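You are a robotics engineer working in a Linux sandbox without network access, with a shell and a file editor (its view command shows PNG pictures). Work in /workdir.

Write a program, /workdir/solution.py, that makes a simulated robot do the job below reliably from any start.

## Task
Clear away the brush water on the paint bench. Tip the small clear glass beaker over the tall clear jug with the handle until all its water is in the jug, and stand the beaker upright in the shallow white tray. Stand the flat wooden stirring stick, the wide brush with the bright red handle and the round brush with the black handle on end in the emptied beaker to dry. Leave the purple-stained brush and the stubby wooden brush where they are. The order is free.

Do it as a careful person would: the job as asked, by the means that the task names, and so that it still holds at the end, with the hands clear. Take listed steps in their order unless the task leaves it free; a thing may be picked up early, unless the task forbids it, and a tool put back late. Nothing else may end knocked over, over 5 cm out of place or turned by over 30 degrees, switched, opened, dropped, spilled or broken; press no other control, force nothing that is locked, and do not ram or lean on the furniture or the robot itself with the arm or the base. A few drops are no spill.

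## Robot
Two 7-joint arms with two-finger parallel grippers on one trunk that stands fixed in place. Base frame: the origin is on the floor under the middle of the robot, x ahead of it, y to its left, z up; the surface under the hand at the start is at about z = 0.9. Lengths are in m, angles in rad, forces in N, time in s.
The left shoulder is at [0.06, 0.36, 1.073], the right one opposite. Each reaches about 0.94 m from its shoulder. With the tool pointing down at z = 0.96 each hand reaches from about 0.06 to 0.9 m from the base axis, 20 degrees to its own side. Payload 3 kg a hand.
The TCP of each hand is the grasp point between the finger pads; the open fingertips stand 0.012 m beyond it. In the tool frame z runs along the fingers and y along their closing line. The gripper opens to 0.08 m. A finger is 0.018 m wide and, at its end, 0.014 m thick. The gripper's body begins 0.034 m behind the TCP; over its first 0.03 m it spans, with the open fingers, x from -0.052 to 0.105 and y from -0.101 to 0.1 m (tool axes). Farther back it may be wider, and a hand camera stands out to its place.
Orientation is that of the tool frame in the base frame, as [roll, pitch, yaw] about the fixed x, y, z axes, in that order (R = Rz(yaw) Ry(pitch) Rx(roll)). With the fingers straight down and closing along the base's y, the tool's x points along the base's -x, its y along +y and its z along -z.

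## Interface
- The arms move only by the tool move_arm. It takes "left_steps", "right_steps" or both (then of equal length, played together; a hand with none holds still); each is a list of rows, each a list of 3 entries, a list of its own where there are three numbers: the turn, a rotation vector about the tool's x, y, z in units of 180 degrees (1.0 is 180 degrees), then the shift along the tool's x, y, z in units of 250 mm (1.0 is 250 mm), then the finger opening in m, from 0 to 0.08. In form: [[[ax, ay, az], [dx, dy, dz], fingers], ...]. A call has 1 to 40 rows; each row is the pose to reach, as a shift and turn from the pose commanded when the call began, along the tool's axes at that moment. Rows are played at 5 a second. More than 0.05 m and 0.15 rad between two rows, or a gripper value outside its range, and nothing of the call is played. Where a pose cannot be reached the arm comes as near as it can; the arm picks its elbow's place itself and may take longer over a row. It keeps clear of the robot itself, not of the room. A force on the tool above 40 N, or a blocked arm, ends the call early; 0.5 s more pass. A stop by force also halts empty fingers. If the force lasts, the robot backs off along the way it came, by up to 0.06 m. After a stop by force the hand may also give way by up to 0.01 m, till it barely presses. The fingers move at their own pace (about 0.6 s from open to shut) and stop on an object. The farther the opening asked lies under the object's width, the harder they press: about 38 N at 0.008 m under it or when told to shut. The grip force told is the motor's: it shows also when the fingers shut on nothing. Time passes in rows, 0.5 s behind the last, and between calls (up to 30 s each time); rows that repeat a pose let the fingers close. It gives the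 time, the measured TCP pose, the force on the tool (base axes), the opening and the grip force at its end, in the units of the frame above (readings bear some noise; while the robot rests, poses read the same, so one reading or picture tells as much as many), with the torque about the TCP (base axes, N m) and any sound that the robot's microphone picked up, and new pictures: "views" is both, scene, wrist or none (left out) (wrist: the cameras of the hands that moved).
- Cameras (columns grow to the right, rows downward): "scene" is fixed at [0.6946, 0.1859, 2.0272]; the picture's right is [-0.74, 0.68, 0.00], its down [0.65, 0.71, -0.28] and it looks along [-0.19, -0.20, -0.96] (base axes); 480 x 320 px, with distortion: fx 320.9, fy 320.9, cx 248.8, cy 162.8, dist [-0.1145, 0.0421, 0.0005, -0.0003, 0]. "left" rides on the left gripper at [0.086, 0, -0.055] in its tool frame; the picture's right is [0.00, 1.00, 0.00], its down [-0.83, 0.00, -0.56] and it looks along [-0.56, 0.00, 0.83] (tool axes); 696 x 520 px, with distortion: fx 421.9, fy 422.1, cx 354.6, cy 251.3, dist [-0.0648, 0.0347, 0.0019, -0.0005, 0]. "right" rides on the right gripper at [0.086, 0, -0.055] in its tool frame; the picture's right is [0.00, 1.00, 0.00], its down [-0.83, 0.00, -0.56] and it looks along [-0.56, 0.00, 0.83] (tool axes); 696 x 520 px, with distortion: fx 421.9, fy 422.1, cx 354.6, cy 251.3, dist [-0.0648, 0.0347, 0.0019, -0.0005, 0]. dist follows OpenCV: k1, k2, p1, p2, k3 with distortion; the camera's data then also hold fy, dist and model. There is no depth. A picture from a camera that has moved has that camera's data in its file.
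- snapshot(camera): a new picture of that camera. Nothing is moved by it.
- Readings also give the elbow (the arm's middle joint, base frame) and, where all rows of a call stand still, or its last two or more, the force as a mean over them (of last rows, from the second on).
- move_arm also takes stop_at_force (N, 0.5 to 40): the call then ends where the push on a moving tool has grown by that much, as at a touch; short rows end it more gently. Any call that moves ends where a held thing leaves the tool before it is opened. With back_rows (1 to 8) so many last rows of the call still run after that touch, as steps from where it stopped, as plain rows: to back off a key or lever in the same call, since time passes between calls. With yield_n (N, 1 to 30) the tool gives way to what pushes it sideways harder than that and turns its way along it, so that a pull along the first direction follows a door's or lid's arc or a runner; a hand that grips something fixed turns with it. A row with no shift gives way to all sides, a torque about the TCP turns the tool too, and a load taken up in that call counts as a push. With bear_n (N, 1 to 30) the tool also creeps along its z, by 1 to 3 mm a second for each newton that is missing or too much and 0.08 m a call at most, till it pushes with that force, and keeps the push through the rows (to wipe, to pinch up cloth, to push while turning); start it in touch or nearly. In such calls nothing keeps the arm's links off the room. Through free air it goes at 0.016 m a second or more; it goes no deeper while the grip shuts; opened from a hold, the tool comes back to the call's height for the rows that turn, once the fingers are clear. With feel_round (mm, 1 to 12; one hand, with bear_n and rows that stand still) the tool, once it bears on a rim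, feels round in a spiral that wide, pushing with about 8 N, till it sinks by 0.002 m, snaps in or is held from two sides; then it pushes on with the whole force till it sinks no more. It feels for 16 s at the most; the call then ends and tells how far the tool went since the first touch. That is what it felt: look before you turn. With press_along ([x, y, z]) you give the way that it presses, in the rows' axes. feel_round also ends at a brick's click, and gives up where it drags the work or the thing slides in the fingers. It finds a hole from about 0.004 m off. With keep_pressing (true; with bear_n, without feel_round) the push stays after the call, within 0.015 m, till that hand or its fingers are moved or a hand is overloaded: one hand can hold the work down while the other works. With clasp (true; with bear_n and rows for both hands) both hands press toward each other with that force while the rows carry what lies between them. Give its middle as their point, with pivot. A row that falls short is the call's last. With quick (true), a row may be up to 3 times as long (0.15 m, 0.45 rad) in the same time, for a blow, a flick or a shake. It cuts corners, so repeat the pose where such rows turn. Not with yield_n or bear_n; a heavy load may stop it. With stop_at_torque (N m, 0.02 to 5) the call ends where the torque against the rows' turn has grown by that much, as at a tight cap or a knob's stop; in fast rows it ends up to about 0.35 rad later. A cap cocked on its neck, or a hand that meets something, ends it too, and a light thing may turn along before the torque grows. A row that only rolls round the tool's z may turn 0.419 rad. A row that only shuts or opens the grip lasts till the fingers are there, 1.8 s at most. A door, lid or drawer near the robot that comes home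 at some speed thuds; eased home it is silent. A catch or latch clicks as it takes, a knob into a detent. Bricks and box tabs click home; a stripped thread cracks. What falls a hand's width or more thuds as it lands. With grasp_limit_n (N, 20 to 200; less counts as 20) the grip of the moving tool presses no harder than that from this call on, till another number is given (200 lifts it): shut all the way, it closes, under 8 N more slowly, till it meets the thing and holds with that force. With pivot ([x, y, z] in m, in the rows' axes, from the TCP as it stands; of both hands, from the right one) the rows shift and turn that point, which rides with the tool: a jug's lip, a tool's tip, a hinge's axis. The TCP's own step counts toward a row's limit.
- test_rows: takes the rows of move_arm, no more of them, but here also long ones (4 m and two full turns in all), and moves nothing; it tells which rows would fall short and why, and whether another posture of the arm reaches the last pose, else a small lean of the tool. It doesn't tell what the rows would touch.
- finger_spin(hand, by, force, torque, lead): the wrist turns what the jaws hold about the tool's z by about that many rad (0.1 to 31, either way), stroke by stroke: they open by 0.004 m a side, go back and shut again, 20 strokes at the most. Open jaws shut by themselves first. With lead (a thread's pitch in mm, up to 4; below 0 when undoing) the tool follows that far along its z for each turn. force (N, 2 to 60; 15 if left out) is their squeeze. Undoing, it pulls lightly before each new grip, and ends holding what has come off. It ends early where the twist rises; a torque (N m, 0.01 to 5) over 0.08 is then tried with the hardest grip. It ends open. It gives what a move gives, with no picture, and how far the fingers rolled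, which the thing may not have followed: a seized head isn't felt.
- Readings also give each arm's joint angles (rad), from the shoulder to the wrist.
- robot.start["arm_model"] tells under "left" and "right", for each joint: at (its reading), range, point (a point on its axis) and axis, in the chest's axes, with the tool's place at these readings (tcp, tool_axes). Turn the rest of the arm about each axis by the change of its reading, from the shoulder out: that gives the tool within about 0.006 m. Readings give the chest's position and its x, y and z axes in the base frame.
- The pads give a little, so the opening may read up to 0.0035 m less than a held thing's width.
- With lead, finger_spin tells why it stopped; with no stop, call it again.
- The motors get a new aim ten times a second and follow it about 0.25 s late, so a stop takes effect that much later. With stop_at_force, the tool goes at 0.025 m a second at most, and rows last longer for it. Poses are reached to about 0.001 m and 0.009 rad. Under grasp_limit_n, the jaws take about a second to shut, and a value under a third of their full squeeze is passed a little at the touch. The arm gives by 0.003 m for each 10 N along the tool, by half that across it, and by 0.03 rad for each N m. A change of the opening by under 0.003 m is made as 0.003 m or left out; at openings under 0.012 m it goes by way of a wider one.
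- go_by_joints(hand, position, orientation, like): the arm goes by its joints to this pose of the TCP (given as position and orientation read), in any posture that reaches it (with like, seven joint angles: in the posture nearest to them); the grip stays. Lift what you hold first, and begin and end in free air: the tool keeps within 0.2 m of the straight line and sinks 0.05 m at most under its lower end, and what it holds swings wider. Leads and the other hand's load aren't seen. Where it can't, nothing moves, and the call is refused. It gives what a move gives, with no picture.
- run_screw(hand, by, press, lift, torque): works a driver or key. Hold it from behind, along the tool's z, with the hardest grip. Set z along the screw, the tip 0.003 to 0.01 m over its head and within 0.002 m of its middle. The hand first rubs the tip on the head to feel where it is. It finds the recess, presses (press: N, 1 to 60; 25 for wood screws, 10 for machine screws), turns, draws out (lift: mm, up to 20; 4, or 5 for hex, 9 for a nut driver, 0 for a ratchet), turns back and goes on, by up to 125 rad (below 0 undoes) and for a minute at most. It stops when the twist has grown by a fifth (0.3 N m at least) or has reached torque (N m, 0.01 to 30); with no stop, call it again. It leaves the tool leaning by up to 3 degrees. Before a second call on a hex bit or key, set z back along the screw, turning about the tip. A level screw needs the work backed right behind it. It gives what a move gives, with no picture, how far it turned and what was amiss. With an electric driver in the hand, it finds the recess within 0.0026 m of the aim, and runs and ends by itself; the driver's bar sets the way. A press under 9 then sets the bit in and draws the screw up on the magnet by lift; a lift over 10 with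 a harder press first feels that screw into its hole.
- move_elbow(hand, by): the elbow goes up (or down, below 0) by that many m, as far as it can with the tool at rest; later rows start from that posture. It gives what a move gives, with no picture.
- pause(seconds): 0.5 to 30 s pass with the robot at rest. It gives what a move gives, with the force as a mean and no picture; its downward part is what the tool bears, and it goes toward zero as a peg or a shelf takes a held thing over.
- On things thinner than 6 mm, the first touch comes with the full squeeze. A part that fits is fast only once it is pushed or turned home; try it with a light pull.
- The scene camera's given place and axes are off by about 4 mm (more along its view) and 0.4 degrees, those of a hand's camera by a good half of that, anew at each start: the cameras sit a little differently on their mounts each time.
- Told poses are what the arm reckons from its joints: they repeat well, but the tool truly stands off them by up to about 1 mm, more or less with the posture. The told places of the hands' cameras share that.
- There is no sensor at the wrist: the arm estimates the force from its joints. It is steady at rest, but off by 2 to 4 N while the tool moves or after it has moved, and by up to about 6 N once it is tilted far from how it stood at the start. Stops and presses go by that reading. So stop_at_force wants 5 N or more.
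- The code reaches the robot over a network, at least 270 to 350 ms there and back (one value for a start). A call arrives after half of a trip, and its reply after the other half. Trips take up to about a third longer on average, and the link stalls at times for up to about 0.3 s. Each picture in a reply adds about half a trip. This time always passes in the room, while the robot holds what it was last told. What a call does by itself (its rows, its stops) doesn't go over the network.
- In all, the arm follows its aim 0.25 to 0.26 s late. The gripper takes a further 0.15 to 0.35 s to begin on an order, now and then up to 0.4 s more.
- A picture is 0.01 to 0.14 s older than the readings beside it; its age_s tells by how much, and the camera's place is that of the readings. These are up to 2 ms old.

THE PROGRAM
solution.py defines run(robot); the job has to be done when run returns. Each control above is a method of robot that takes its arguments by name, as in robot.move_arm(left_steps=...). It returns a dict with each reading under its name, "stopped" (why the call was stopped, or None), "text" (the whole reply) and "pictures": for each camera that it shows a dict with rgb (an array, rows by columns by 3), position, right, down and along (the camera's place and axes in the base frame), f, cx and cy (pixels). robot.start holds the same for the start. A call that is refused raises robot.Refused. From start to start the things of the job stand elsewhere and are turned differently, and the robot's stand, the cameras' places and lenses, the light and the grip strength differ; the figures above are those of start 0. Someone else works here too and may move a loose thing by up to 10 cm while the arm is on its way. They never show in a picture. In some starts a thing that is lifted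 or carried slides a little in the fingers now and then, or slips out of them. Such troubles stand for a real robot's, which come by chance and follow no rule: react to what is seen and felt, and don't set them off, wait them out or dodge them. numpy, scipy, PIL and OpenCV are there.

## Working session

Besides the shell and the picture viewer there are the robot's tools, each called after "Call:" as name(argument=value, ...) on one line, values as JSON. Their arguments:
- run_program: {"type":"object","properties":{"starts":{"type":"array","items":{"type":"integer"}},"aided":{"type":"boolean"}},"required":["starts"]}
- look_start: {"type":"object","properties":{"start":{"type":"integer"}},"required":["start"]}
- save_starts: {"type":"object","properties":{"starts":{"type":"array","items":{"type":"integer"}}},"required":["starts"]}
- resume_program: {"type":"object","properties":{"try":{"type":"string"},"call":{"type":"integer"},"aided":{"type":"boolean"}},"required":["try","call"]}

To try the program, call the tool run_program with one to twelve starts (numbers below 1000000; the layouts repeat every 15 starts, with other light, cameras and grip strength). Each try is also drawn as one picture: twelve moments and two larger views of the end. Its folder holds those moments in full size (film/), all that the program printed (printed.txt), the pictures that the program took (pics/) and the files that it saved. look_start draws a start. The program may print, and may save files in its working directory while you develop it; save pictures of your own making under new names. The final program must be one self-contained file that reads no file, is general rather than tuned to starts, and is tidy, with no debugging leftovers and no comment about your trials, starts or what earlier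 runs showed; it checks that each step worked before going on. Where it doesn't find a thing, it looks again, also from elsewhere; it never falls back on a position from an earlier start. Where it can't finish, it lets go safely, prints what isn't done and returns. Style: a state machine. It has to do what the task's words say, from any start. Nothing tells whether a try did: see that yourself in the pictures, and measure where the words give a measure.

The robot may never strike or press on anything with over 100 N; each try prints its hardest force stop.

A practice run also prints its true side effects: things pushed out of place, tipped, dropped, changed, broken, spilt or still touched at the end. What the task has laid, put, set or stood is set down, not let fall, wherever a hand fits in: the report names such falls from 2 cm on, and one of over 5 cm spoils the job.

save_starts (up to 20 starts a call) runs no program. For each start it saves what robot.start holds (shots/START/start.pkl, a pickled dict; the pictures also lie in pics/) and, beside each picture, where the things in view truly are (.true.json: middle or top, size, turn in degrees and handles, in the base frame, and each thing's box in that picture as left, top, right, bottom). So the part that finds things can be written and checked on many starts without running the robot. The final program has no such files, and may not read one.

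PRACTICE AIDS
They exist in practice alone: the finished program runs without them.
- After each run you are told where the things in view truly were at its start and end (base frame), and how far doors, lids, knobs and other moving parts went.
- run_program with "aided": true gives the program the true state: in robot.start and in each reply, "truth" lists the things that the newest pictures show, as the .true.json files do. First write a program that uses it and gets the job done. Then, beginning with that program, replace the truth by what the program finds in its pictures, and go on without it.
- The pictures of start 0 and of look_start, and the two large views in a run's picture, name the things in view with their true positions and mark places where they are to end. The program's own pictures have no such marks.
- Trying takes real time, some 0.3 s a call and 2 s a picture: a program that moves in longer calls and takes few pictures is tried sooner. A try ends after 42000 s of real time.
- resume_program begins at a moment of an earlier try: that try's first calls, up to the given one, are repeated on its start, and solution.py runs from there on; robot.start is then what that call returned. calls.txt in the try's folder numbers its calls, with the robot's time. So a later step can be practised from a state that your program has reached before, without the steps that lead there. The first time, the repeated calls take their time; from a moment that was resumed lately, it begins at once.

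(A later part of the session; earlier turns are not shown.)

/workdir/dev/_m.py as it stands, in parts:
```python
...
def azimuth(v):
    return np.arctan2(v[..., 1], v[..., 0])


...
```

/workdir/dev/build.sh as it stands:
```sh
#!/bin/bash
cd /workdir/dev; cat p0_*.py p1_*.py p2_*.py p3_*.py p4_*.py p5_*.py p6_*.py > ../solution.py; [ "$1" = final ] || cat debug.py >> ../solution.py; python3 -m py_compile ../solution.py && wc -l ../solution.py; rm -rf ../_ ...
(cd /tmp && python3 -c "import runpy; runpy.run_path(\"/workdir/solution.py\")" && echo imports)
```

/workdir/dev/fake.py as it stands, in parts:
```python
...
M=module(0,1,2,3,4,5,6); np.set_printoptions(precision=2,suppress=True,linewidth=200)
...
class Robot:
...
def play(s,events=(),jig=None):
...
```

```bash
cd /workdir/dev; cat t4.py; cat t14.py; cat smoke.py; cat fake.py
```

```text
from data import *; import time,sys
M=module(0,1,2); np.set_printoptions(precision=1,suppress=True,linewidth=200)
for s in (range(15,30) if sys.argv[1]=='s' else range(15)):
    P,T=(survey if sys.argv[1]=='s' else start)(s); t0=time.time(); V=views(M,P); o=f'{s} '
    j=M.find_vessel(V,M.JUG); b=M.find_vessel(V,M.BEAKER,not_near=j.pose[:3,3]); t1=time.time()
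    for n,f in(('jug',j),('beaker',b)): o+=f'{n[0]} {(f.pose[:2,3]-T[n])*1000} {f.score:.2f} '
    o+=f'h {np.degrees(M.wrap(M.jug_handle(V,j.pose[:3,3])-T["handle"])):.0f} '
    f=M.find_tray(V); o+=f't {(f.pose[:2,3]-T["tray"][0])*1000} {np.degrees(M.wrap(2*(M.azimuth(f.pose[:3,0])-T["tray"][1]))/2):.0f} {f.score:.2f} '; t2=time.time()
    for k,r in M.RODS.items():
        f=M.find_rod(V,r,M.AREA,lambda p:1); c=M.apply(f.pose,np.array([[r.length/2,0,0]]))[0]; u=M.heading(T[k][1])[:2]; e=c[:2]-T[k][0]; da=M.azimuth(f.pose[:3,0])-T[k][1]
        o+=f'{k[0]} {np.array([e@u,e[1]*u[0]-e[0]*u[1]])*1000} {np.degrees(M.wrap(2*da)/2 if k=="stick" else M.wrap(da)):.0f} {f.score:.2f} '
    print(o,f'{t1-t0:.0f} {t2-t1:.0f} {time.time()-t2:.0f}',flush=True)
from fake import *
E=[[('move','beaker',.15,(-.07,-.05))],[('move','beaker',.02,(.0,-.06))],[('move','jug',.12,(-.05,.08))],[('move','tray',.2,(-.02,.09))],
[('move','stick',.15,(.06,.05))],[('move','wide',.012,(.0,-.05))],[('slip','stick',.04)],[('slip','wide',.2)],[('slip','round',.05),('slip','round',.15)],[('slip','beaker',.015)]]
k=int(sys.argv[1])
for i,e in list(enumerate(E))[k::2]: play([0,7,11][i%3],e)
import fake,runpy,os,sys,glob,pickle,numpy as np
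from data import *
M=fake.M; W,V=fake.world(0); P0,_=survey(15)
fs=[f for f in sorted(glob.glob('/workdir/runs/010_start0/pics/*.png')) if 'scene' not in f]; n=len(pickle.load(open('/workdir/runs/010_start0/views.pkl','rb'))); fs=fs[-n:]
ST=[[loadpic(f) for f in fs[a:a+10]] for a in (0,16,35)]
class R(fake.Robot):
    def rd(s,stop=None):
        o=super().rd(stop); o['text']=''
        for h in M.HANDS: o[h+'_finger_force']=0; o[h+'_contact_force']=0
        return o
    def snapshot(s,camera):
        s.tick(); S=P0 if M.level_distance(s.W['beaker'][:3,3],s.W['tray'][:3,3])>.06 else ST[min(2,sum(s.W[k][2,0]>.6 and s.W[k][2,3]<.92 for k in M.RODS))]
        C=s.A[camera].tools(s.q[camera])@M.EYE; hit=lambda p,d:np.array(p)+np.array(d)*(.95-p[2])/min(d[2],-.3)
        c=min(S,key=lambda c:np.linalg.norm(hit(c['position'],c['along'])-hit(C[:3,3],C[:3,2])))
        o=s.rd(); o['pictures']={camera:c}; return o
os.chdir('/tmp'); G=runpy.run_path('/workdir/solution.py'); G['run'](R(pickle.load(open('/workdir/shots/0/start.pkl','rb')),W,[]))
# kinematic stand-in: perception replaced by a toy world, to exercise planner and state machine
from data import *; import time,sys,pickle,types
from scipy.spatial.transform import Rotation
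M=module(0,1,2,3,4,5,6); np.set_printoptions(precision=2,suppress=True,linewidth=200)
class Refused(Exception): pass
VERB=os.environ.get('V'); WID={'beaker':.0048,'stick':.0148,'wide':.0184,'round':.013}
def settle(p,foot):
    u=M.heading(M.azimuth(p[:3,0])); side=np.cross(M.UP,u); tip=p[:3,3]-foot; a=np.clip(tip@side,-.02,.02)
    tip=side*a-u*np.sqrt(max(.027**2-a*a,0))+M.UP*.006; top=side*a*.7+u*np.sqrt(.031**2-a*a*.49)+M.UP*.09; d=M.unit(top-tip)
    return M.rod_poses(np.r_[foot+tip,M.azimuth(d),np.arcsin(d[2])])
def bystanders(s):
    d={}
    for L in pickle.load(open(glob.glob(f'/workdir/runs/00[567]_start{s+15}')[0]+'/truth.pkl','rb')):
        for t in L: d[t['name']]=t
    dx=d['clogged stencil brush']['centre'][0]-.68; o={}
    for n,t in d.items():
        if 'centre' in t and 'size' in t and n not in('glue size beaker','water jug','stirring stick','wide wash brush','paint tray','big round brush'):
            h=np.array(t['size'])/2; o[n]=M.balls(M.apply(M.upright(t['centre'],np.radians(t['yaw'])),M.lattice([(-h,h)],.012)),0.)
    o['wringer']=M.balls(M.lattice([((.77,-.485,.9),(.97,-.395,.95)),((.88,-.49,.95),(.94,-.39,1.0)),((.9,-.6,.99),(.92,-.49,1.02))],.015)+(dx,0,0),0.)
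    return o
class Robot:
    Refused=Refused
    def __init__(s,st,W,events):
        s.start=st; s.A={h:M.Arm(st,h) for h in M.HANDS}; s.q={h:np.array(st[h+'_joint angles']) for h in M.HANDS}; s.w=dict.fromkeys(M.HANDS,.08); s.t=0; s.n=0
        s.W=W; s.held=None; s.trail=[]; s.events=events; s.cpu=time.process_time(); s.spent=0; s.relay=False
    def rd(s,stop=None):
        s.n+=1; s.t+=.85; o={'stopped':stop,'time':s.t}
        for h in M.HANDS:
            T=s.A[h].tools(s.q[h]); o[h+'_position']=T[:3,3]; o[h+'_orientation']=Rotation.from_matrix(T[:3,:3]).as_euler('xyz'); o[h+'_joint angles']=s.q[h]
            o[h+'_gripper_width']=WID[s.held[1]] if s.held and s.held[0]==h else s.w[h]
        s.cpu=time.process_time(); return o
    def tick(s): d=time.process_time()-s.cpu; s.t+=d; s.spent+=d
    def drop(s):
        n=s.held[1]; P=s.W[n]; s.held=None; B=s.W['beaker'][:3,3]
        if n=='beaker': s.W[n]=M.upright(np.r_[P[:2,3],.904 if M.level_distance(P[:3,3],s.W['tray'][:3,3])<.06 else .9])
        elif P[2,0]>.6 and M.level_distance(P[:3,3],B)<.035: s.W[n]=settle(P,B)
        else: s.W[n]=M.upright(np.r_[P[:2,3],.9+M.RODS[n].thickness/2],M.azimuth(P[:3,0]))
    def at(s,h,q):
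        s.q[h]=q; T=s.A[h].tools(q); s.trail.append((h,q.copy(),s.q[M.OTHER[h]].copy(),WID[s.held[1]] if s.held and s.held[0]==h else s.w[h],s.held and s.held[0]==h and (s.held[1],T@s.held[2])))
        if s.held and s.held[0]==h: s.W[s.held[1]]=T@s.held[2]
        for e in list(s.events):
            kind,n,a=e[:3]
            if kind=='move' and not(s.held and s.held[1]==n) and np.linalg.norm(M.carried(s.W[n],M.SOLIDS[n])[:,:3]-T[:3,3],axis=1).min()<a:
                s.W[n]=M.shifted(s.W[n],np.array([*e[3],0])); s.events.remove(e)
            if kind=='slip' and s.held and s.held[1]==n and s.W[n][2,3]>.9+a:
                s.drop(); s.events.remove(e); return 'the held thing left the tool'
    def move_arm(s,stop_at_force=None,**k):
        s.tick(); (key,rows),=k.items(); h=key[:-6]; A=s.A[h]; T0=A.tools(s.q[h]); assert 0<len(rows)<=40; last=T0
        for t,d,w in rows:
            T=T0@M.pose(M.turn(np.array(t)*np.pi),np.array(d)*.25); g=M.gap(last,T); assert g[0]<.05 and g[1]<.15,g; last=T; q=s.q[h]
            for _ in range(3): q=np.clip(A.nudge(q,T),A.low-.08,A.high+.08)
            if w==0 and s.w[h]>0:
                for n in WID:
                    if np.linalg.norm(M.carried(s.W[n],M.SOLIDS[n])[:,:3]-T[:3,3],axis=1).min()<.014 and not(n in M.RODS and s.W[n][2,0]>.6): s.held=(h,n,np.linalg.inv(T)@(s.W[n]@M.upright((.16,0,0),np.pi) if n=='stick' and np.linalg.norm(s.W[n][:3,3]-T[:3,3])<.075 and not s.relay else s.W[n]))
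            if w>0 and s.held and s.held[0]==h: s.drop()
            s.w[h]=w; s.t+=.2; stop=s.at(h,q)
            if stop: return s.rd(stop)
            if stop_at_force and s.held and s.held[0]==h and s.W[s.held[1]][2,3]<(.9075 if s.W[s.held[1]][2,0]>.6 else .9 ): return s.rd('force')
        return s.rd()
    def go_by_joints(s,hand,position,orientation,like):
        s.tick(); s.t+=.8+1.2*abs(np.array(like)-s.q[hand]).max()
        for q in np.linspace(s.q[hand],like,16)[1:]:
            stop=s.at(hand,q)
            if stop: return s.rd(stop)
        return s.rd()
    def pause(s,seconds): s.tick(); s.t+=seconds; return s.rd()
def world(s):
    P,T=survey(s+15); V=views(M,P)
    W={'beaker':M.upright(np.r_[T['beaker'],.9]),'jug':M.upright(np.r_[T['jug'],.9],T['handle']),'tray':M.upright(np.r_[T['tray'][0],.9],T['tray'][1])}
    for k,r in M.RODS.items(): W[k]=M.upright(np.r_[T[k][0],.9+r.thickness/2]-M.heading(T[k][1])*r.length/2,T[k][1])
    return W,V
def play(s,events=(),jig=None):
    W,V=world(s); R=Robot(pickle.load(open(f'/workdir/shots/{s}/start.pkl','rb')),W,list(events)); J=M.Job(R); log=[]; cpu={}
    if jig: jig(W)
    carve=J.bench.carve; J.bench.carve=lambda v:carve(V)
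    def look(h): R.t+=.9; return types.SimpleNamespace(eye=J.rig.eye(h))
    J.rig.look=look
    lying=lambda n:not(R.held and R.held[1]==n) and W[n][2,0]<.6
    def same(n):
        P=W[n]; L=J.bench.places.get(n)
        return P@M.upright((.16,0,0),np.pi) if n=='stick' and L is not None and P[:3,0]@L[:3,0]<0 else P
    J.refit=lambda n,v:M.Found(same(n),.95) if lying(n) and M.gap(same(n),J.bench.places[n])[0]<.02 else M.Found(J.bench.places[n],.1)
    J.seek=lambda n,v,a:M.Found(W[n],.9) if lying(n) and any(M.level_distance(x.eye,W[n][:3,3])<1.2*(x.eye[2]-.9)+.1 for x in v) else None
    M.find_standing_rod=lambda v,rod,f,e=None:(lambda n:M.Found(W[n],.7 if W[n][2,0]>.6 else .1))([k for k in M.RODS if M.RODS[k] is rod][0])
    M.lies_there=lambda v,rod,P:(lambda n:lying(n) and M.gap(same(n),P)[0]<.02)([k for k in M.RODS if M.RODS[k] is rod][0])
    M.fit_held=lambda v,n,t,g,e:M.Found(W[n],.5)
    for f in ('take_beaker','pour','place_beaker','put_down','stand_rod','take_rod','viewpoints','route'):
        def w(*a,f=f,o=getattr(J.planner,f)):
            t=time.process_time(); m=o(*a); cpu[f]=cpu.get(f,0)+time.process_time()-t
            if f=='viewpoints': log.append('v' if len(m)>1 else '=')
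            if f=='take_rod': R.relay=m.relay
            if f not in('route','viewpoints'): log.append(f"{f[:6] if f!='take_rod' else a[0]}:{m.hand[0]}{m.cost:.1f}"+(' RELAY' if m.relay else ''))
            return m
        setattr(J.planner,f,w)
    for f in ('survey','search'):
        setattr(J,f,lambda f=f,o=getattr(J,f):(log.append(f.upper()),o())[1])
    M.print=lambda t:log.append('<'+t+'>'); R.cpu=time.process_time(); J.run()
    near={}
    for h in M.HANDS:
        tr=[x for x in R.trail if x[0]==h]; Q=np.array([x[1] for x in tr]); T=R.A[h].tools(Q); ws=np.array([x[3] for x in tr]); L=R.A[h].links(Q)[:,3:]
        loads=[M.carried(x[4][1],M.SOLIDS[x[4][0]]) for x in tr if x[4]]
        for n,o in bystanders(s).items():
            if VERB:
                for i in range(len(T)):
                    g=M.hand_gaps(T[i:i+1],ws[i],o)[0]; gl=M.ball_gaps(M.carried(tr[i][4][1],M.SOLIDS[tr[i][4][0]]),o).min() if tr[i][4] else 1
                    if min(g,gl)<.008: print('  ',n,h,i,round(g*1000),round(gl*1000),T[i,:3,3],ws[i],tr[i][4] and tr[i][4][0])
            g=min(min(M.hand_gaps(T[ws==w],w,o).min() for w in set(ws)),M.ball_gaps(L,o).min(),M.ball_gaps(np.concatenate(loads),o).min() if loads else 1)
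            if g<.02: near[n[-12:]]=min(round(g*1000),near.get(n[-12:],99))
        O=R.A[M.OTHER[h]].solid(np.array([x[2] for x in tr])); S=R.A[h].solid(Q)
        near['arms']=min(near.get('arms',999),round(1000*(np.linalg.norm(S[:,:,None,:3]-O[:,None,:,:3],axis=-1)-S[:,:,None,3]-O[:,None,:,3]).min()))
    print(s,events,' '.join(log),f'|| robot {R.t:.0f} cpu {R.spent:.0f}',{k:round(v) for k,v in cpu.items() if v>1},near,flush=True)
if __name__=='__main__':
    for s in eval(sys.argv[1]): play(s,eval(sys.argv[2]) if len(sys.argv)>2 else ())
```

```bash
cd /workdir/dev; export OMP_NUM_THREADS=1; (timeout 560 python3 t4.py s > /tmp/t4.txt 2>&1 &) ; sleep 2; timeout 560 python3 t14.py 0 > /tmp/t14_0.txt 2>&1; sleep 5; cat /tmp/t4.txt /tmp/t14_0.txt
```

```text
15 j [1.  2.5] 0.51 b [ 0.5 -2. ] 0.87 h 0 t [-1.5  2. ] 0 1.36 s [-0.8 -1. ] 0 0.66 w [-1.  -0.4] 0 0.79 r [ 1.1 -2.3] -1 0.88  3 0 6
16 j [0.8 0.7] 0.66 b [-2.5 -1.5] 0.79 h 0 t [-0.5  1. ] 0 1.27 s [-0.1 -0.5] 0 0.75 w [0.7 0.4] -1 0.90 r [1.3 1.2] 0 0.85  3 0 5
17 j [-3.7  0.9] 0.54 b [ 1. -3.] 0.75 h 1 t [-4.5 -1. ] -0 1.30 s [-2.5 -1.5] -0 0.70 w [-0.8  1. ] -1 0.89 r [-0.5  1. ] -0 0.82  2 1 5
18 j [-2.3  2.3] 0.65 b [-5.   1.5] 0.78 h 0 t [-6.   2.5] 1 1.29 s [ 3.7 -1. ] 0 0.79 w [ 1.  -2.4] 0 0.89 r [ 3.5 -1. ] -0 0.88  2 0 5
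19 j [ 2.  -2.5] 0.71 b [ 1. -1.] 0.79 h 3 t [-2.5  1. ] 0 1.25 s [-0.3  1.5] -0 0.58 w [ 0. -0.] 0 0.75 r [4.5 1.3] 1 0.87  2 0 5
20 j [-0.8  1.4] 0.64 b [1.5 0.5] 0.83 h 0 t [-2. -2.] 1 1.26 s [0.7 1.3] -0 0.63 w [2.8 0.5] 0 0.86 r [-0.8 -0.8] 0 0.88  3 0 5
21 j [-3.6 -0.5] 0.72 b [-1.5  1. ] 0.83 h 0 t [-1.5  0. ] -1 1.28 s [ 1.  -1.1] 0 0.58 w [1.1 2.7] 0 0.85 r [3.5 1.3] -1 0.88  2 0 5
22 j [ 2.5 -1.3] 0.63 b [-1. -3.] 0.75 h -1 t [-0.5  0.5] 0 1.30 s [0.7 0.8] 0 0.66 w [2.8 0. ] 0 0.90 r [ 2.8 -1.2] 0 0.82  3 0 6
23 j [-1.2  4.5] 0.54 b [-0.5  3. ] 0.90 h 3 t [-1. -2.] 1 1.07 s [ 0.8 -0.6] 0 0.58 w [-0.  -2.1] 0 0.89 r [ 1.5 -3.4] -0 0.89  3 0 6
24 j [0.3 2.4] 0.68 b [-0.5  0.5] 0.80 h 0 t [ 1. -1.] -0 1.36 s [-1.9  1. ] -0 0.69 w [-1.3 -0.7] 0 0.91 r [ 1.5 -1.5] -0 0.89  3 0 6
25 j [ 1.2 -2.2] 0.59 b [ 1.5 -1.5] 0.81 h -2 t [-3.  0.] -1 1.31 s [0.6 1.7] 0 0.60 w [ 1.  -1.1] 0 0.70 r [ 0.6 -1.8] 1 0.84  3 1 6
0 [('move', 'beaker', 0.15, (-0.07, -0.05))] SURVEY take_b:r4.7 take_b:r5.1 pour:r2.8 v place_:r1.0 v stick:l1.0 stand_:l0.6 v v = wide:r2.7 stand_:r2.0 v v = round:r2.1 stand_:r1.7 = v = <The job is done.> || robot 279 cpu 17 {'take_beaker': 3, 'viewpoints': 4, 'take_rod': 6, 'stand_rod': 1} {'arms': 39}
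11 [('move', 'jug', 0.12, (-0.05, 0.08))] SURVEY take_b:r3.9 pour:r1.0 v pour:r1.6 v place_:r1.5 v stick:l1.2 stand_:l0.7 v v = wide:r2.7 stand_:r2.0 v v = round:r1.9 stand_:r1.7 = v = <The job is done.> || robot 299 cpu 14 {'take_beaker': 1, 'viewpoints': 4, 'take_rod': 5, 'stand_rod': 1} {'arms': 44}
7 [('move', 'stick', 0.15, (0.06, 0.05))] SURVEY take_b:r4.2 pour:r1.3 v place_:r1.1 v stick:l1.1 stick:l0.8 stand_:l0.7 v v = wide:r2.8 stand_:r2.0 v v = round:r2.4 stand_:r1.7 = v = <The job is done.> || robot 283 cpu 15 {'take_beaker': 2, 'viewpoints': 4, 'take_rod': 5, 'stand_rod': 1} {'ent red tube': 0, 'arms': 32}
0 [('slip', 'stick', 0.04)] SURVEY take_b:r4.7 pour:r2.6 v place_:r0.8 v stick:l1.0 <TAKE_ROD: the left hand did not get there: the held thing left the tool> SEARCH stick:l1.0 stand_:l0.6 v v = wide:r2.7 stand_:r2.0 v v = round:r2.1 stand_:r1.7 = v = <The job is done.> || robot 309 cpu 17 {'take_beaker': 1, 'viewpoints': 4, 'take_rod': 8, 'stand_rod': 1} {'arms': 39}
11 [('slip', 'round', 0.05), ('slip', 'round', 0.15)] SURVEY take_b:r3.9 pour:r1.0 v place_:r0.9 v stick:l1.3 stand_:l0.7 v v = wide:r2.7 stand_:r2.0 v v = round:r1.9 <TAKE_ROD: the right hand did not get there: the held thing left the tool> SEARCH round:r2.0 stand_:r1.7 <STAND_ROD: the right hand did not get there: the held thing left the tool> SEARCH <TAKE_ROD: there is no clear way to take the round black brush> <TAKE_ROD: there is no clear way to take the round black brush> <TAKE_ROD: there is no clear way to take the round black brush> <TAKE_ROD: there is no clear way to take the round black brush> <Not done: the round black brush is not seen to stand in the beaker> || robot 309 cpu 18 {'take_beaker': 1, 'viewpoints': 4, 'take_rod': 7, 'stand_rod': 1} {'arms': 44}
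```

```bash
cd /workdir/dev; export OMP_NUM_THREADS=1; timeout 560 python3 t14.py 1 > /tmp/t14_1.txt 2>&1; tail -n 4 /tmp/t4.txt; cat /tmp/t14_1.txt; cat t15.py t17.py
```

```text
26 j [-0.9  2.8] 0.58 b [ 0.  -0.5] 0.84 h -1 t [-4.  -2.5] -0 1.19 s [3.3 2.5] 0 0.72 w [1.8 0. ] 1 0.87 r [2.  0.4] -0 0.84  3 0 5
27 j [1.9 1.5] 0.84 b [-0.5  0. ] 0.87 h -1 t [0.  1.5] -0 1.28 s [ 0. -1.] 0 0.84 w [-0.7  1. ] 1 0.91 r [-0.3 -0.5] -0 0.80  2 0 5
28 j [-0.5  0.5] 0.72 b [-1. -4.] 0.85 h 0 t [-1.  0.] 0 1.26 s [-1.3 -0.6] -0 0.65 w [ 3.5 -1.6] 0 0.88 r [-2.8  1.7] 1 0.88  2 0 6
29 j [-1.4 -0.6] 0.61 b [-1. -2.] 0.75 h -1 t [-0.5 -0.5] -0 1.33 s [1.7 0.5] 0 0.65 w [1.  0.9] 0 0.90 r [4.3 2.4] 0 0.88  3 1 5
7 [('move', 'beaker', 0.02, (0.0, -0.06))] SURVEY take_b:r4.2 <TAKE_BEAKER: the fingers did not close on the beaker> take_b:r4.3 take_b:r4.3 pour:r1.4 v place_:r1.1 v stick:l1.1 stand_:l0.7 v v = wide:r2.8 stand_:r2.0 v v = round:r2.4 stand_:r1.7 = v = <The job is done.> || robot 302 cpu 17 {'take_beaker': 5, 'viewpoints': 5, 'take_rod': 4, 'stand_rod': 1} {'ent red tube': 0, 'wringer': 19, 'arms': 32}
0 [('move', 'tray', 0.2, (-0.02, 0.09))] SURVEY take_b:r4.7 pour:r2.6 v place_:r0.8 v place_:r2.6 = stick:l1.1 stand_:l0.7 v v = wide:r2.6 stand_:r2.0 v v = round:r2.0 stand_:r1.8 v v = <The job is done.> || robot 278 cpu 15 {'take_beaker': 2, 'viewpoints': 5, 'take_rod': 5, 'stand_rod': 1} {'arms': 26}
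11 [('move', 'wide', 0.012, (0.0, -0.05))] SURVEY take_b:r3.9 pour:r1.0 v place_:r0.9 v stick:l1.3 stand_:l0.7 v v = wide:r2.7 <TAKE_ROD: the fingers did not close on the wide> wide:l3.9 wide:r2.8 stand_:r2.1 v v = round:r1.9 stand_:r1.7 = v = <The job is done.> || robot 310 cpu 17 {'take_beaker': 1, 'viewpoints': 4, 'take_rod': 9, 'stand_rod': 1} {'arms': 50}
7 [('slip', 'wide', 0.2)] SURVEY take_b:r4.2 pour:r1.3 v place_:r1.1 v stick:l1.1 stand_:l0.7 v v = wide:r2.8 stand_:r2.0 v v = round:r2.4 stand_:r1.7 = v = <The job is done.> || robot 276 cpu 10 {'take_beaker': 1, 'viewpoints': 4, 'take_rod': 3, 'stand_rod': 1} {'ent red tube': 0, 'arms': 32}
0 [('slip', 'beaker', 0.015)] SURVEY take_b:r4.7 <TAKE_BEAKER: the right hand did not get there: the held thing left the tool> SEARCH take_b:r4.8 pour:r2.9 v place_:r0.7 v stick:l1.0 stand_:l0.6 v v = wide:r2.7 stand_:r2.0 v v = round:r2.1 stand_:r1.7 = v = <The job is done.> || robot 306 cpu 17 {'take_beaker': 3, 'viewpoints': 4, 'take_rod': 6, 'stand_rod': 1} {'arms': 39}
from fake import *
# random displacements: can the thing be taken, and is there a way in and out?
def free(W,J,n,P):
    pts=M.carried(P,M.SOLIDS[n]); room=J.bench.elbow_room(n)[J.bench.grid.index(pts)]
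    return room.min()>.001
def test(s,rng,N):
    W,V=world(s); R=Robot(pickle.load(open(f'/workdir/shots/{s}/start.pkl','rb')),W,[]); J=M.Job(R); J.bench.places.update(W); J.bench.carve(V); out=[]
    for k in range(N):
        J.bench.places=dict(W); n=['beaker','stick','wide','round','jug'][k%5]
        for _ in range(200):
            P=M.shifted(W[n],M.heading(rng.uniform(0,7))*rng.uniform(.03,.1))
            if free(W,J,n,P): break
        else: continue
        J.bench.places[n]=P
        for a in ([n] if n!='jug' else ['beaker','stick','wide']):
            J.hold=None; save=dict(J.bench.places); R.q={h:M.PARKING.copy() for h in M.HANDS}; J.rig.reading=R.rd(); step='plan'
            try:
                if a!='beaker': J.bench.places['beaker']=M.upright(np.r_[W['tray'][:2,3],.904])
                m=J.planner.take_beaker(True) if a=='beaker' else J.planner.take_rod(a); step='in'
                J.planner.route(m.hand,m.postures[0],None); R.q[m.hand]=m.postures[-1]; R.w[m.hand]=.015; J.rig.reading=R.rd(); step='next'
                if a!='beaker':
                    hold=M.Hold(m.hand,a,m.grip); del J.bench.places[a]; e=J.planner.put_down(hold) if m.relay else J.planner.stand_rod(hold); step='out'; J.planner.route(m.hand,e.postures[0],hold)
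                out.append(f'{a[0]}{m.cost:.0f}'+'R'*m.relay)
            except M.Trouble as e: out.append(f'[{n}>{a} {step} {P[:2,3]}]'); FAIL.append((s,n,a,P))
            R.w=dict.fromkeys(M.HANDS,.034); J.bench.places=save
    print(s,' '.join(out),flush=True)
FAIL=[]
if __name__=='__main__':
    for s in eval(sys.argv[1]): test(s,np.random.default_rng(s),10)
    pickle.dump(FAIL,open(f'/tmp/fail{s%2}.pkl','wb'))
from fake import *
F=pickle.load(open('fails.pkl','rb')); k=int(sys.argv[1])
for s,n,a,P in F[k::2]: play(s,(),lambda W:W.__setitem__(n,P))
if k: play(11,[('move','jug',.12,(-.05,.08))])
else: play(11,[('slip','round',.05),('slip','round',.15)])
```

```bash
cd /workdir/dev; cat > t28.py <<'E'
from fake import *
import fake
o=Robot.drop
def d(s):
    n=s.held[1]; P=s.W[n].copy(); o(s); print('drop',n,P[:3,3],P[:3,0],'->',s.W[n][:3,3],{k:s.W[k][:2,3] for k in ('tray','jug','beaker')},M.azimuth(s.W['tray'][:3,0]))
Robot.drop=d
play(11,[('slip','round',.05),('slip','round',.15)])
E
OMP_NUM_THREADS=1 python3 t28.py
```

```text
drop beaker [0.57 0.22 0.9 ] [0.71 0.71 0.  ] -> [0.57 0.22 0.9 ] {'tray': array([0.57, 0.22]), 'jug': array([ 0.7 , -0.06]), 'beaker': array([0.57, 0.22])} -1.5184364492350666
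drop stick [0.56 0.2  0.91] [0.22 0.38 0.9 ] -> [0.56 0.2  0.91] {'tray': array([0.57, 0.22]), 'jug': array([ 0.7 , -0.06]), 'beaker': array([0.57, 0.22])} -1.5184364492350666
drop wide [0.58 0.21 0.91] [0.17 0.17 0.97] -> [0.57 0.2  0.91] {'tray': array([0.57, 0.22]), 'jug': array([ 0.7 , -0.06]), 'beaker': array([0.57, 0.22])} -1.5184364492350666
drop round [ 0.43 -0.27  0.95] [1.   0.02 0.  ] -> [ 0.43 -0.27  0.91] {'tray': array([0.57, 0.22]), 'jug': array([ 0.7 , -0.06]), 'beaker': array([0.57, 0.22])} -1.5184364492350666
drop round [0.55 0.13 1.06] [0.22 0.33 0.92] -> [0.55 0.13 0.91] {'tray': array([0.57, 0.22]), 'jug': array([ 0.7 , -0.06]), 'beaker': array([0.57, 0.22])} -1.5184364492350666
11 [('slip', 'round', 0.05), ('slip', 'round', 0.15)] SURVEY take_b:r3.9 pour:r1.0 v place_:r0.9 v stick:l1.3 stand_:l0.7 v v = wide:r2.7 stand_:r2.0 v v = round:r1.9 <TAKE_ROD: the right hand did not get there: the held thing left the tool> SEARCH round:r2.0 stand_:r1.7 <STAND_ROD: the right hand did not get there: the held thing left the tool> SEARCH <TAKE_ROD: there is no clear way to take the round black brush> <TAKE_ROD: there is no clear way to take the round black brush> <TAKE_ROD: there is no clear way to take the round black brush> <TAKE_ROD: there is no clear way to take the round black brush> <Not done: the round black brush is not seen to stand in the beaker> || robot 309 cpu 17 {'take_beaker': 1, 'viewpoints': 4, 'take_rod': 7, 'stand_rod': 1} {'arms': 44}
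```

```bash
cd /workdir/dev; ./build.sh; OMP_NUM_THREADS=1 timeout 500 python3 smoke.py 2>&1 | tail -5; tail -n 25 /tmp/log.txt | cut -c1-200
```

```text
1932 ../solution.py
imports
TAKE_ROD: the fingers did not close on the round
TAKE_ROD: the fingers did not close on the round
TAKE_ROD: the fingers did not close on the round
TAKE_ROD: the fingers did not close on the round
Not done: the round black brush is not seen to stand in the beaker
 390.9    1m   move left cost 3.5 az 76 grip [164.6   0.    7.1] dq 0.00
 391.7    1m   refit round [75] 0.89 at 0.505,-0.332,0.907 az 76 rise 0
 394.7    1m   near round 76 True at 0.505,-0.332,0.907 az 76 rise 0
 397.2    1m   feel left [-0.  0. -0.] 0
 398.8    1m   shut left 0.0 0
 398.8    1m !!! TROUBLE the fingers did not close on the round
 398.8    1m RECOVER round
 402.7    1m TAKE_ROD round
 405.8    1m   move left cost 4.3 az 76 grip [147.6   0.    7.1] dq 0.00
 406.6    1m   refit round [77] 0.89 at 0.505,-0.332,0.907 az 77 rise 0
 409.6    1m   near round 78 True at 0.505,-0.332,0.907 az 77 rise 0
 412.1    1m   feel left [-0.  0. -0.] 0
 413.7    1m   shut left 0.0 0
 413.7    1m !!! TROUBLE the fingers did not close on the round
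 413.7    1m RECOVER round
 417.6    1m TAKE_ROD round
 427.8    1m   move right cost 5.5 az 77 grip [165.7   0.    8.7] dq 0.00
 428.6    1m   refit round [79] 0.90 at 0.505,-0.332,0.907 az 76 rise 0
 431.6    1m   near round 80 True at 0.505,-0.332,0.907 az 76 rise 0
 434.1    1m   feel right [ 0. -0.  0.] 0
 435.7    1m   shut right 0.0 0
 435.7    1m !!! TROUBLE the fingers did not close on the round
 435.7    1m RECOVER round
 439.6    1m FINISH None
 442.3    1m END ['the round black brush is not seen to stand in the beaker'] real 47s
```

Call:
run_program(starts=[47,48,49,51,52,53,54,56,57,58], aided=true)

```text
start 47: the program ran to its end; ended at 362 s after 166 calls; force stops 0; side effects: none; picture: runs/012_start47/film.png
truly, at the start (base frame, m): glue size beaker middle [0.779, -0.213, 0.945], turned 100.0 degrees; water jug middle [0.719, 0.052, 0.97], turned 59.0 degrees; white paint tray top [0.572, 0.331, 0.903], turned -112.0 degrees; stirring stick middle [0.519, 0.061, 0.902], turned -18.0 degrees; size beaker top [0.779, -0.213, 0.904], turned 100.0 degrees; wide wash brush middle [0.532, -0.051, 0.907], turned 151.0 degrees; big round brush middle [0.533, -0.239, 0.907], turned -176.0 degrees
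truly, at the end (base frame, m): glue size beaker middle [0.561, 0.311, 0.949], turned -160.0 degrees; water jug middle [0.719, 0.052, 0.97], turned 59.0 degrees; white paint tray top [0.572, 0.331, 0.903], turned -112.0 degrees; stirring stick middle [0.562, 0.338, 0.981], turned -102.0 degrees; size beaker top [0.561, 0.311, 0.908], turned -160.0 degrees; wide wash brush middle [0.583, 0.33, 1.001], turned 74.0 degrees; big round brush middle [0.55, 0.34, 1.005], turned 99.0 degrees; small canvas middle [0.58, 0.61, 0.909], turned -90.0 degrees
truly, parts that move: wax warmer switch turns from -7 (shut) to 7 (open) degrees: -7 at the start, -7 to -7 on the way, -7 at the end; wax warmer dial turns from 0 (shut) to 120 (open) degrees: 0 at the start, 0 to 0 on the way, 0 at the end; white paint pump slides from 0 (shut) to 13 (open) mm: -0 at the start, -0 to -0 on the way, -0 at the end; tube wringer sled slides from 0 (shut) to 75 (open) mm: 0 at the start, 0 to 0 on the way, 0 at the end; stirrer speed dial turns from 0 (shut) to 120 (open) degrees: 0 at the start, 0 to 0 on the way, 0 at the end; tube wringer crank turns from 0 (shut) to 720 (open) degrees: 0 at the start, 0 to 0 on the way, 0 at the end; tube wringer roller turns from 0 (shut) to 200 (open) degrees: 0 at the start, 0 to 0 on the way, 0 at the end; brush washer crank turns from 0 (shut) to 360 (open) degrees: 0 at the start, 0 to 0 on the way, 0 at the end
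TAKE_BEAKER: the beaker is not under the hand
TAKE_ROD: go_by_joints was refused: it found no way there; nothing moved
STAND_ROD: the held thing met something on its way down
STAND_ROD: the held thing met something on its way down
STAND_ROD: the held thing met something on its way down
The job is done.

start 48: the program ran to its end; ended at 318 s after 141 calls; force stops 0; side effects: none; picture: runs/012_start48/film.png
truly, at the start (base frame, m): glue size beaker middle [0.875, -0.3, 0.945], turned 61.0 degrees; water jug middle [0.717, -0.13, 0.97], turned 48.0 degrees; white paint tray top [0.55, 0.24, 0.903], turned 68.0 degrees; stirring stick middle [0.519, -0.028, 0.902], turned -173.0 degrees; size beaker top [0.875, -0.3, 0.904], turned 61.0 degrees; wide wash brush middle [0.521, -0.179, 0.907], turned -82.0 degrees; big round brush middle [0.537, -0.36, 0.907], turned 180.0 degrees
truly, at the end (base frame, m): glue size beaker middle [0.554, 0.231, 0.949], turned 98.0 degrees; water jug middle [0.717, -0.13, 0.97], turned 48.0 degrees; white paint tray top [0.55, 0.24, 0.903], turned 68.0 degrees; stirring stick middle [0.563, 0.256, 0.981], turned 59.0 degrees; size beaker top [0.554, 0.231, 0.908], turned 98.0 degrees; wide wash brush middle [0.577, 0.245, 1.001], turned 60.0 degrees; big round brush middle [0.566, 0.237, 1.011], turned 60.0 degrees
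truly, parts that move: wax warmer switch turns from -7 (shut) to 7 (open) degrees: -7 at the start, -7 to -7 on the way, -7 at the end; white paint pump slides from 0 (shut) to 13 (open) mm: -0 at the start, -0 to -0 on the way, -0 at the end; wax warmer dial turns from 0 (shut) to 120 (open) degrees: 0 at the start, 0 to 0 on the way, 0 at the end; stirrer speed dial turns from 0 (shut) to 120 (open) degrees: 0 at the start, 0 to 0 on the way, 0 at the end; tube wringer sled slides from 0 (shut) to 75 (open) mm: 0 at the start, 0 to 0 on the way, 0 at the end; tube wringer crank turns from 0 (shut) to 720 (open) degrees: 0 at the start, 0 to 0 on the way, 0 at the end; tube wringer roller turns from 0 (shut) to 200 (open) degrees: 0 at the start, 0 to 0 on the way, 0 at the end; yellow paint pump slides from 0 (shut) to 13 (open) mm: -0 at the start, -0 to -0 on the way, -0 at the end
TAKE_ROD: the stick is not under the hand
The job is done.

start 49: the program ran to its end; ended at 341 s after 149 calls; force stops 0; side effects: none; picture: runs/012_start49/film.png
truly, at the start (base frame, m): glue size beaker middle [0.551, -0.211, 0.945], turned 82.0 degrees; water jug middle [0.736, -0.185, 0.97], turned 0.0 degrees; white paint tray top [0.612, 0.178, 0.903], turned -108.0 degrees; stirring stick middle [0.57, -0.03, 0.902], turned 6.0 degrees; size beaker top [0.551, -0.211, 0.904], turned 82.0 degrees; wide wash brush middle [0.581, -0.152, 0.907], turned 9.0 degrees; big round brush middle [0.551, -0.422, 0.907], turned -113.0 degrees
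truly, at the end (base frame, m): glue size beaker middle [0.608, 0.173, 0.949], turned 19.0 degrees; water jug middle [0.736, -0.185, 0.97], turned 0.0 degrees; white paint tray top [0.612, 0.178, 0.903], turned -108.0 degrees; stirring stick middle [0.624, 0.189, 0.977], turned 65.0 degrees; size beaker top [0.608, 0.173, 0.908], turned 19.0 degrees; wide wash brush middle [0.61, 0.2, 1.003], turned 46.0 degrees; big round brush middle [0.627, 0.149, 1.007], turned -28.0 degrees
truly, parts that move: wax warmer switch turns from -7 (shut) to 7 (open) degrees: -7 at the start, -7 to -7 on the way, -7 at the end; wax warmer dial turns from 0 (shut) to 120 (open) degrees: 0 at the start, 0 to 0 on the way, 0 at the end; stirrer speed dial turns from 0 (shut) to 120 (open) degrees: 0 at the start, 0 to 0 on the way, 0 at the end; tube wringer sled slides from 0 (shut) to 75 (open) mm: 0 at the start, 0 to 0 on the way, 0 at the end; tube wringer roller turns from 0 (shut) to 200 (open) degrees: 0 at the start, 0 to 0 on the way, 0 at the end; tube wringer crank turns from 0 (shut) to 720 (open) degrees: 0 at the start, 0 to 0 on the way, 0 at the end; white paint pump slides from 0 (shut) to 13 (open) mm: -0 at the start, -0 to -0 on the way, -0 at the end
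STAND_ROD: the held thing met something on its way down
The job is done.

start 51: the program ran to its end; ended at 332 s after 156 calls; force stops 0; side effects: none; picture: runs/012_start51/film.png
truly, at the start (base frame, m): glue size beaker middle [0.813, -0.302, 0.945], turned -170.0 degrees; water jug middle [0.685, -0.116, 0.97], turned -102.0 degrees; white paint tray top [0.623, 0.234, 0.903], turned -80.0 degrees; stirring stick middle [0.562, -0.045, 0.902], turned -122.0 degrees; size beaker top [0.813, -0.302, 0.904], turned -170.0 degrees; wide wash brush middle [0.579, -0.289, 0.907], turned 32.0 degrees; big round brush middle [0.611, -0.574, 0.907], turned 180.0 degrees
truly, at the end (base frame, m): glue size beaker middle [0.629, 0.197, 0.949], turned 180.0 degrees; water jug middle [0.685, -0.116, 0.97], turned -102.0 degrees; white paint tray top [0.623, 0.234, 0.903], turned -80.0 degrees; stirring stick middle [0.636, 0.219, 0.977], turned 51.0 degrees; size beaker top [0.629, 0.197, 0.908], turned 180.0 degrees; wide wash brush middle [0.654, 0.212, 1.001], turned 65.0 degrees; big round brush middle [0.639, 0.212, 1.01], turned 70.0 degrees
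truly, parts that move: wax warmer switch turns from -7 (shut) to 7 (open) degrees: -7 at the start, -7 to -7 on the way, -7 at the end; wax warmer dial turns from 0 (shut) to 120 (open) degrees: 0 at the start, 0 to 0 on the way, 0 at the end; stirrer speed dial turns from 0 (shut) to 120 (open) degrees: 0 at the start, 0 to 0 on the way, 0 at the end; tube wringer sled slides from 0 (shut) to 75 (open) mm: 0 at the start, 0 to 0 on the way, 0 at the end; tube wringer roller turns from 0 (shut) to 200 (open) degrees: 0 at the start, 0 to 0 on the way, 0 at the end; tube wringer crank turns from 0 (shut) to 720 (open) degrees: 0 at the start, 0 to 0 on the way, 0 at the end; palettes drawer slides from 0 (shut) to 331 (open) mm: 0 at the start, 0 to 0 on the way, 0 at the end; white paint pump slides from 0 (shut) to 13 (open) mm: -0 at the start, -0 to -0 on the way, -0 at the end
STAND_ROD: the held thing met something on its way down
STAND_ROD: the held thing met something on its way down
The job is done.

start 52: the program ran to its end; ended at 303 s after 146 calls; force stops 0; side effects: none; picture: runs/012_start52/film.png
truly, at the start (base frame, m): glue size beaker middle [0.757, -0.26, 0.945], turned 163.0 degrees; water jug middle [0.725, -0.09, 0.97], turned -2.0 degrees; white paint tray top [0.549, 0.28, 0.903], turned -120.0 degrees; stirring stick middle [0.534, -0.014, 0.902], turned -49.0 degrees; size beaker top [0.757, -0.26, 0.904], turned 163.0 degrees; wide wash brush middle [0.568, -0.21, 0.907], turned -76.0 degrees; big round brush middle [0.503, -0.442, 0.907], turned -64.0 degrees
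truly, at the end (base frame, m): glue size beaker middle [0.543, 0.278, 0.949], turned 160.0 degrees; water jug middle [0.725, -0.09, 0.97], turned -2.0 degrees; white paint tray top [0.549, 0.28, 0.903], turned -120.0 degrees; stirring stick middle [0.562, 0.29, 0.978], turned -117.0 degrees; size beaker top [0.543, 0.278, 0.908], turned 160.0 degrees; wide wash brush middle [0.549, 0.304, 1.0], turned 60.0 degrees; big round brush middle [0.546, 0.291, 1.01], turned 60.0 degrees
truly, parts that move: wax warmer switch turns from -7 (shut) to 7 (open) degrees: -7 at the start, -7 to -7 on the way, -7 at the end; wax warmer dial turns from 0 (shut) to 120 (open) degrees: 0 at the start, 0 to 0 on the way, 0 at the end; stirrer speed dial turns from 0 (shut) to 120 (open) degrees: 0 at the start, 0 to 0 on the way, 0 at the end; tube wringer sled slides from 0 (shut) to 75 (open) mm: 0 at the start, 0 to 0 on the way, 0 at the end; tube wringer crank turns from 0 (shut) to 720 (open) degrees: 0 at the start, 0 to 0 on the way, 0 at the end; tube wringer roller turns from 0 (shut) to 200 (open) degrees: 0 at the start, 0 to 0 on the way, 0 at the end; white paint pump slides from 0 (shut) to 13 (open) mm: -0 at the start, -0 to -0 on the way, -0 at the end; palettes drawer slides from 0 (shut) to 331 (open) mm: 0 at the start, 0 to 0 on the way, 0 at the end
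TAKE_BEAKER: the beaker is not under the hand
STAND_ROD: the held thing met something on its way down
STAND_ROD: the held thing met something on its way down
The job is done.

start 53: the program ran to its end; ended at 464 s after 207 calls; force stops 0; side effects: none; picture: runs/012_start53/film.png
truly, at the start (base frame, m): glue size beaker middle [0.714, -0.325, 0.945], turned -9.0 degrees; water jug middle [0.743, -0.109, 0.97], turned 93.0 degrees; white paint tray top [0.557, 0.18, 0.903], turned 115.0 degrees; stirring stick middle [0.52, -0.086, 0.902], turned 24.0 degrees; size beaker top [0.714, -0.325, 0.904], turned -9.0 degrees; wide wash brush middle [0.53, -0.14, 0.907], turned 180.0 degrees; big round brush middle [0.537, -0.2, 0.907], turned 180.0 degrees; nearly spent green tube middle [0.612, -0.4, 0.908], turned -90.0 degrees; nearly spent red tube middle [0.612, -0.46, 0.908], turned -90.0 degrees
truly, at the end (base frame, m): glue size beaker middle [0.557, 0.177, 0.949], turned -47.0 degrees; water jug middle [0.743, -0.109, 0.97], turned 93.0 degrees; stirring stick middle [0.577, 0.186, 0.978], turned 52.0 degrees; wide wash brush middle [0.568, 0.204, 1.001], turned 46.0 degrees; big round brush middle [0.558, 0.195, 1.01], turned 60.0 degrees
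truly, parts that move: wax warmer switch turns from -7 (shut) to 7 (open) degrees: -7 at the start, -7 to -7 on the way, -7 at the end; white paint pump slides from 0 (shut) to 13 (open) mm: -0 at the start, -0 to -0 on the way, -0 at the end; wax warmer dial turns from 0 (shut) to 120 (open) degrees: 0 at the start, 0 to 0 on the way, 0 at the end; stirrer speed dial turns from 0 (shut) to 120 (open) degrees: 0 at the start, 0 to 0 on the way, 0 at the end; tube wringer sled slides from 0 (shut) to 75 (open) mm: 0 at the start, 0 to 0 on the way, 0 at the end; tube wringer crank turns from 0 (shut) to 720 (open) degrees: 0 at the start, 0 to 0 on the way, 0 at the end; tube wringer roller turns from 0 (shut) to 200 (open) degrees: 0 at the start, 0 to 0 on the way, 0 at the end
STAND_ROD: the held thing met something on its way down
STAND_ROD: the held thing met something on its way down
STAND_ROD: the held thing met something on its way down
STAND_ROD: the held thing met something on its way down
STAND_ROD: the held thing met something on its way down
STAND_ROD: the held thing met something on its way down
STAND_ROD: the held thing met something on its way down
Not done: the round black brush is not seen to stand in the beaker

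start 54: the program ran to its end; ended at 282 s after 125 calls; force stops 0; side effects: none; picture: runs/012_start54/film.png
truly, at the start (base frame, m): glue size beaker middle [0.575, -0.214, 0.945], turned -70.0 degrees; water jug middle [0.727, -0.131, 0.97], turned 72.0 degrees; white paint tray top [0.583, 0.297, 0.903], turned -79.0 degrees; stirring stick middle [0.522, 0.072, 0.902], turned -174.0 degrees; size beaker top [0.575, -0.214, 0.904], turned -70.0 degrees; wide wash brush middle [0.529, -0.002, 0.907], turned 156.0 degrees; big round brush middle [0.537, -0.31, 0.907], turned 180.0 degrees
truly, at the end (base frame, m): glue size beaker middle [0.571, 0.265, 0.949], turned -120.0 degrees; water jug middle [0.727, -0.131, 0.97], turned 72.0 degrees; stirring stick middle [0.592, 0.276, 0.98], turned -117.0 degrees; size beaker top [0.571, 0.265, 0.908], turned -120.0 degrees; wide wash brush middle [0.578, 0.293, 1.0], turned 51.0 degrees; big round brush middle [0.549, 0.287, 1.009], turned 107.0 degrees; small canvas middle [0.58, 0.56, 0.909], turned -90.0 degrees
truly, parts that move: wax warmer switch turns from -7 (shut) to 7 (open) degrees: -7 at the start, -7 to -7 on the way, -7 at the end; wax warmer dial turns from 0 (shut) to 120 (open) degrees: 0 at the start, 0 to 0 on the way, 0 at the end; stirrer speed dial turns from 0 (shut) to 120 (open) degrees: 0 at the start, 0 to 0 on the way, 0 at the end; tube wringer sled slides from 0 (shut) to 75 (open) mm: 0 at the start, 0 to 0 on the way, 0 at the end; tube wringer crank turns from 0 (shut) to 720 (open) degrees: 0 at the start, 0 to 0 on the way, 0 at the end; tube wringer roller turns from 0 (shut) to 200 (open) degrees: 0 at the start, 0 to 0 on the way, 0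 at the end; white paint pump slides from 0 (shut) to 13 (open) mm: -0 at the start, -0 to -0 on the way, -0 at the end
The job is done.

start 56: the program ran to its end; ended at 271 s after 119 calls; force stops 0; side effects: none; picture: runs/012_start56/film.png
truly, at the start (base frame, m): glue size beaker middle [0.856, -0.273, 0.945], turned 109.0 degrees; water jug middle [0.71, -0.036, 0.97], turned 64.0 degrees; white paint tray top [0.57, 0.222, 0.903], turned -87.0 degrees; stirring stick middle [0.519, 0.036, 0.902], turned 175.0 degrees; size beaker top [0.856, -0.273, 0.904], turned 109.0 degrees; wide wash brush middle [0.525, -0.153, 0.907], turned 155.0 degrees; big round brush middle [0.536, -0.264, 0.907], turned 1.0 degrees
truly, at the end (base frame, m): glue size beaker middle [0.564, 0.227, 0.949], turned 161.0 degrees; water jug middle [0.71, -0.036, 0.97], turned 64.0 degrees; white paint tray top [0.57, 0.222, 0.903], turned -87.0 degrees; stirring stick middle [0.584, 0.236, 0.978], turned 52.0 degrees; size beaker top [0.564, 0.227, 0.908], turned 161.0 degrees; wide wash brush middle [0.575, 0.254, 1.001], turned 43.0 degrees; big round brush middle [0.564, 0.245, 1.01], turned 61.0 degrees
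truly, parts that move: wax warmer switch turns from -7 (shut) to 7 (open) degrees: -7 at the start, -7 to -7 on the way, -7 at the end; wax warmer dial turns from 0 (shut) to 120 (open) degrees: 0 at the start, 0 to 0 on the way, 0 at the end; stirrer speed dial turns from 0 (shut) to 120 (open) degrees: 0 at the start, 0 to 0 on the way, 0 at the end; tube wringer sled slides from 0 (shut) to 75 (open) mm: 0 at the start, 0 to 0 on the way, 0 at the end; tube wringer crank turns from 0 (shut) to 720 (open) degrees: 0 at the start, 0 to 0 on the way, 0 at the end; tube wringer roller turns from 0 (shut) to 200 (open) degrees: 0 at the start, 0 to 0 on the way, 0 at the end; white paint pump slides from 0 (shut) to 13 (open) mm: -0 at the start, -0 to -0 on the way, -0 at the end
The job is done.

start 57: the program ran to its end; ended at 320 s after 149 calls; force stops 0; side effects: none; picture: runs/012_start57/film.png
truly, at the start (base frame, m): glue size beaker middle [0.518, -0.284, 0.945], turned -99.0 degrees; water jug middle [0.628, -0.052, 0.97], turned 4.0 degrees; white paint tray top [0.56, 0.152, 0.903], turned -4.0 degrees; stirring stick middle [0.52, 0.039, 0.902], turned 178.0 degrees; size beaker top [0.518, -0.284, 0.904], turned -99.0 degrees; wide wash brush middle [0.499, -0.106, 0.907], turned -107.0 degrees; big round brush middle [0.537, -0.36, 0.907], turned 180.0 degrees
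truly, at the end (base frame, m): glue size beaker middle [0.564, 0.144, 0.949], turned -14.0 degrees; water jug middle [0.628, -0.052, 0.97], turned 4.0 degrees; white paint tray top [0.56, 0.152, 0.903], turned -4.0 degrees; stirring stick middle [0.562, 0.165, 0.978], turned 69.0 degrees; size beaker top [0.564, 0.144, 0.908], turned -14.0 degrees; wide wash brush middle [0.582, 0.167, 1.001], turned 78.0 degrees; big round brush middle [0.58, 0.153, 1.01], turned 59.0 degrees
truly, parts that move: wax warmer switch turns from -7 (shut) to 7 (open) degrees: -7 at the start, -7 to -7 on the way, -7 at the end; wax warmer dial turns from 0 (shut) to 120 (open) degrees: 0 at the start, 0 to 0 on the way, 0 at the end; stirrer speed dial turns from 0 (shut) to 120 (open) degrees: 0 at the start, 0 to 0 on the way, 0 at the end; tube wringer sled slides from 0 (shut) to 75 (open) mm: 0 at the start, 0 to 0 on the way, 0 at the end; tube wringer crank turns from 0 (shut) to 720 (open) degrees: 0 at the start, 0 to 0 on the way, 0 at the end; tube wringer roller turns from 0 (shut) to 200 (open) degrees: 0 at the start, 0 to 0 on the way, 0 at the end; white paint pump slides from 0 (shut) to 13 (open) mm: -0 at the start, -0 to -0 on the way, -0 at the end
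STAND_ROD: the held thing met something on its way down
STAND_ROD: the held thing met something on its way down
TAKE_ROD: the round is not under the hand
The job is done.

start 58: the program ran to its end; ended at 275 s after 126 calls; force stops 0; side effects: none; picture: runs/012_start58/film.png
truly, at the start (base frame, m): glue size beaker middle [0.631, -0.265, 0.945], turned 54.0 degrees; water jug middle [0.66, 0.02, 0.97], turned 90.0 degrees; white paint tray top [0.531, 0.279, 0.903], turned -86.0 degrees; stirring stick middle [0.522, 0.097, 0.902], turned 36.0 degrees; size beaker top [0.631, -0.265, 0.904], turned 54.0 degrees; wide wash brush middle [0.524, -0.134, 0.907], turned -30.0 degrees; big round brush middle [0.49, -0.302, 0.907], turned 104.0 degrees
truly, at the end (base frame, m): glue size beaker middle [0.534, 0.272, 0.949], turned 6.0 degrees; water jug middle [0.66, 0.02, 0.97], turned 90.0 degrees; white paint tray top [0.531, 0.279, 0.903], turned -86.0 degrees; stirring stick middle [0.541, 0.297, 0.982], turned -124.0 degrees; size beaker top [0.534, 0.272, 0.908], turned 6.0 degrees; wide wash brush middle [0.555, 0.285, 0.998], turned 54.0 degrees; big round brush middle [0.543, 0.297, 1.006], turned 54.0 degrees
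truly, parts that move: wax warmer switch turns from -7 (shut) to 7 (open) degrees: -7 at the start, -7 to -7 on the way, -7 at the end; wax warmer dial turns from 0 (shut) to 120 (open) degrees: 0 at the start, 0 to 0 on the way, 0 at the end; stirrer speed dial turns from 0 (shut) to 120 (open) degrees: 0 at the start, 0 to 0 on the way, 0 at the end; tube wringer sled slides from 0 (shut) to 75 (open) mm: 0 at the start, 0 to 0 on the way, 0 at the end; tube wringer crank turns from 0 (shut) to 720 (open) degrees: 0 at the start, 0 to 0 on the way, 0 at the end; tube wringer roller turns from 0 (shut) to 200 (open) degrees: 0 at the start, 0 to 0 on the way, 0 at the end; palettes drawer slides from 0 (shut) to 331 (open) mm: 0 at the start, 0 to 0 on the way, 0 at the end; white paint pump slides from 0 (shut) to 13 (open) mm: -0 at the start, -0 to -0 on the way, -0 at the end
The job is done.
```

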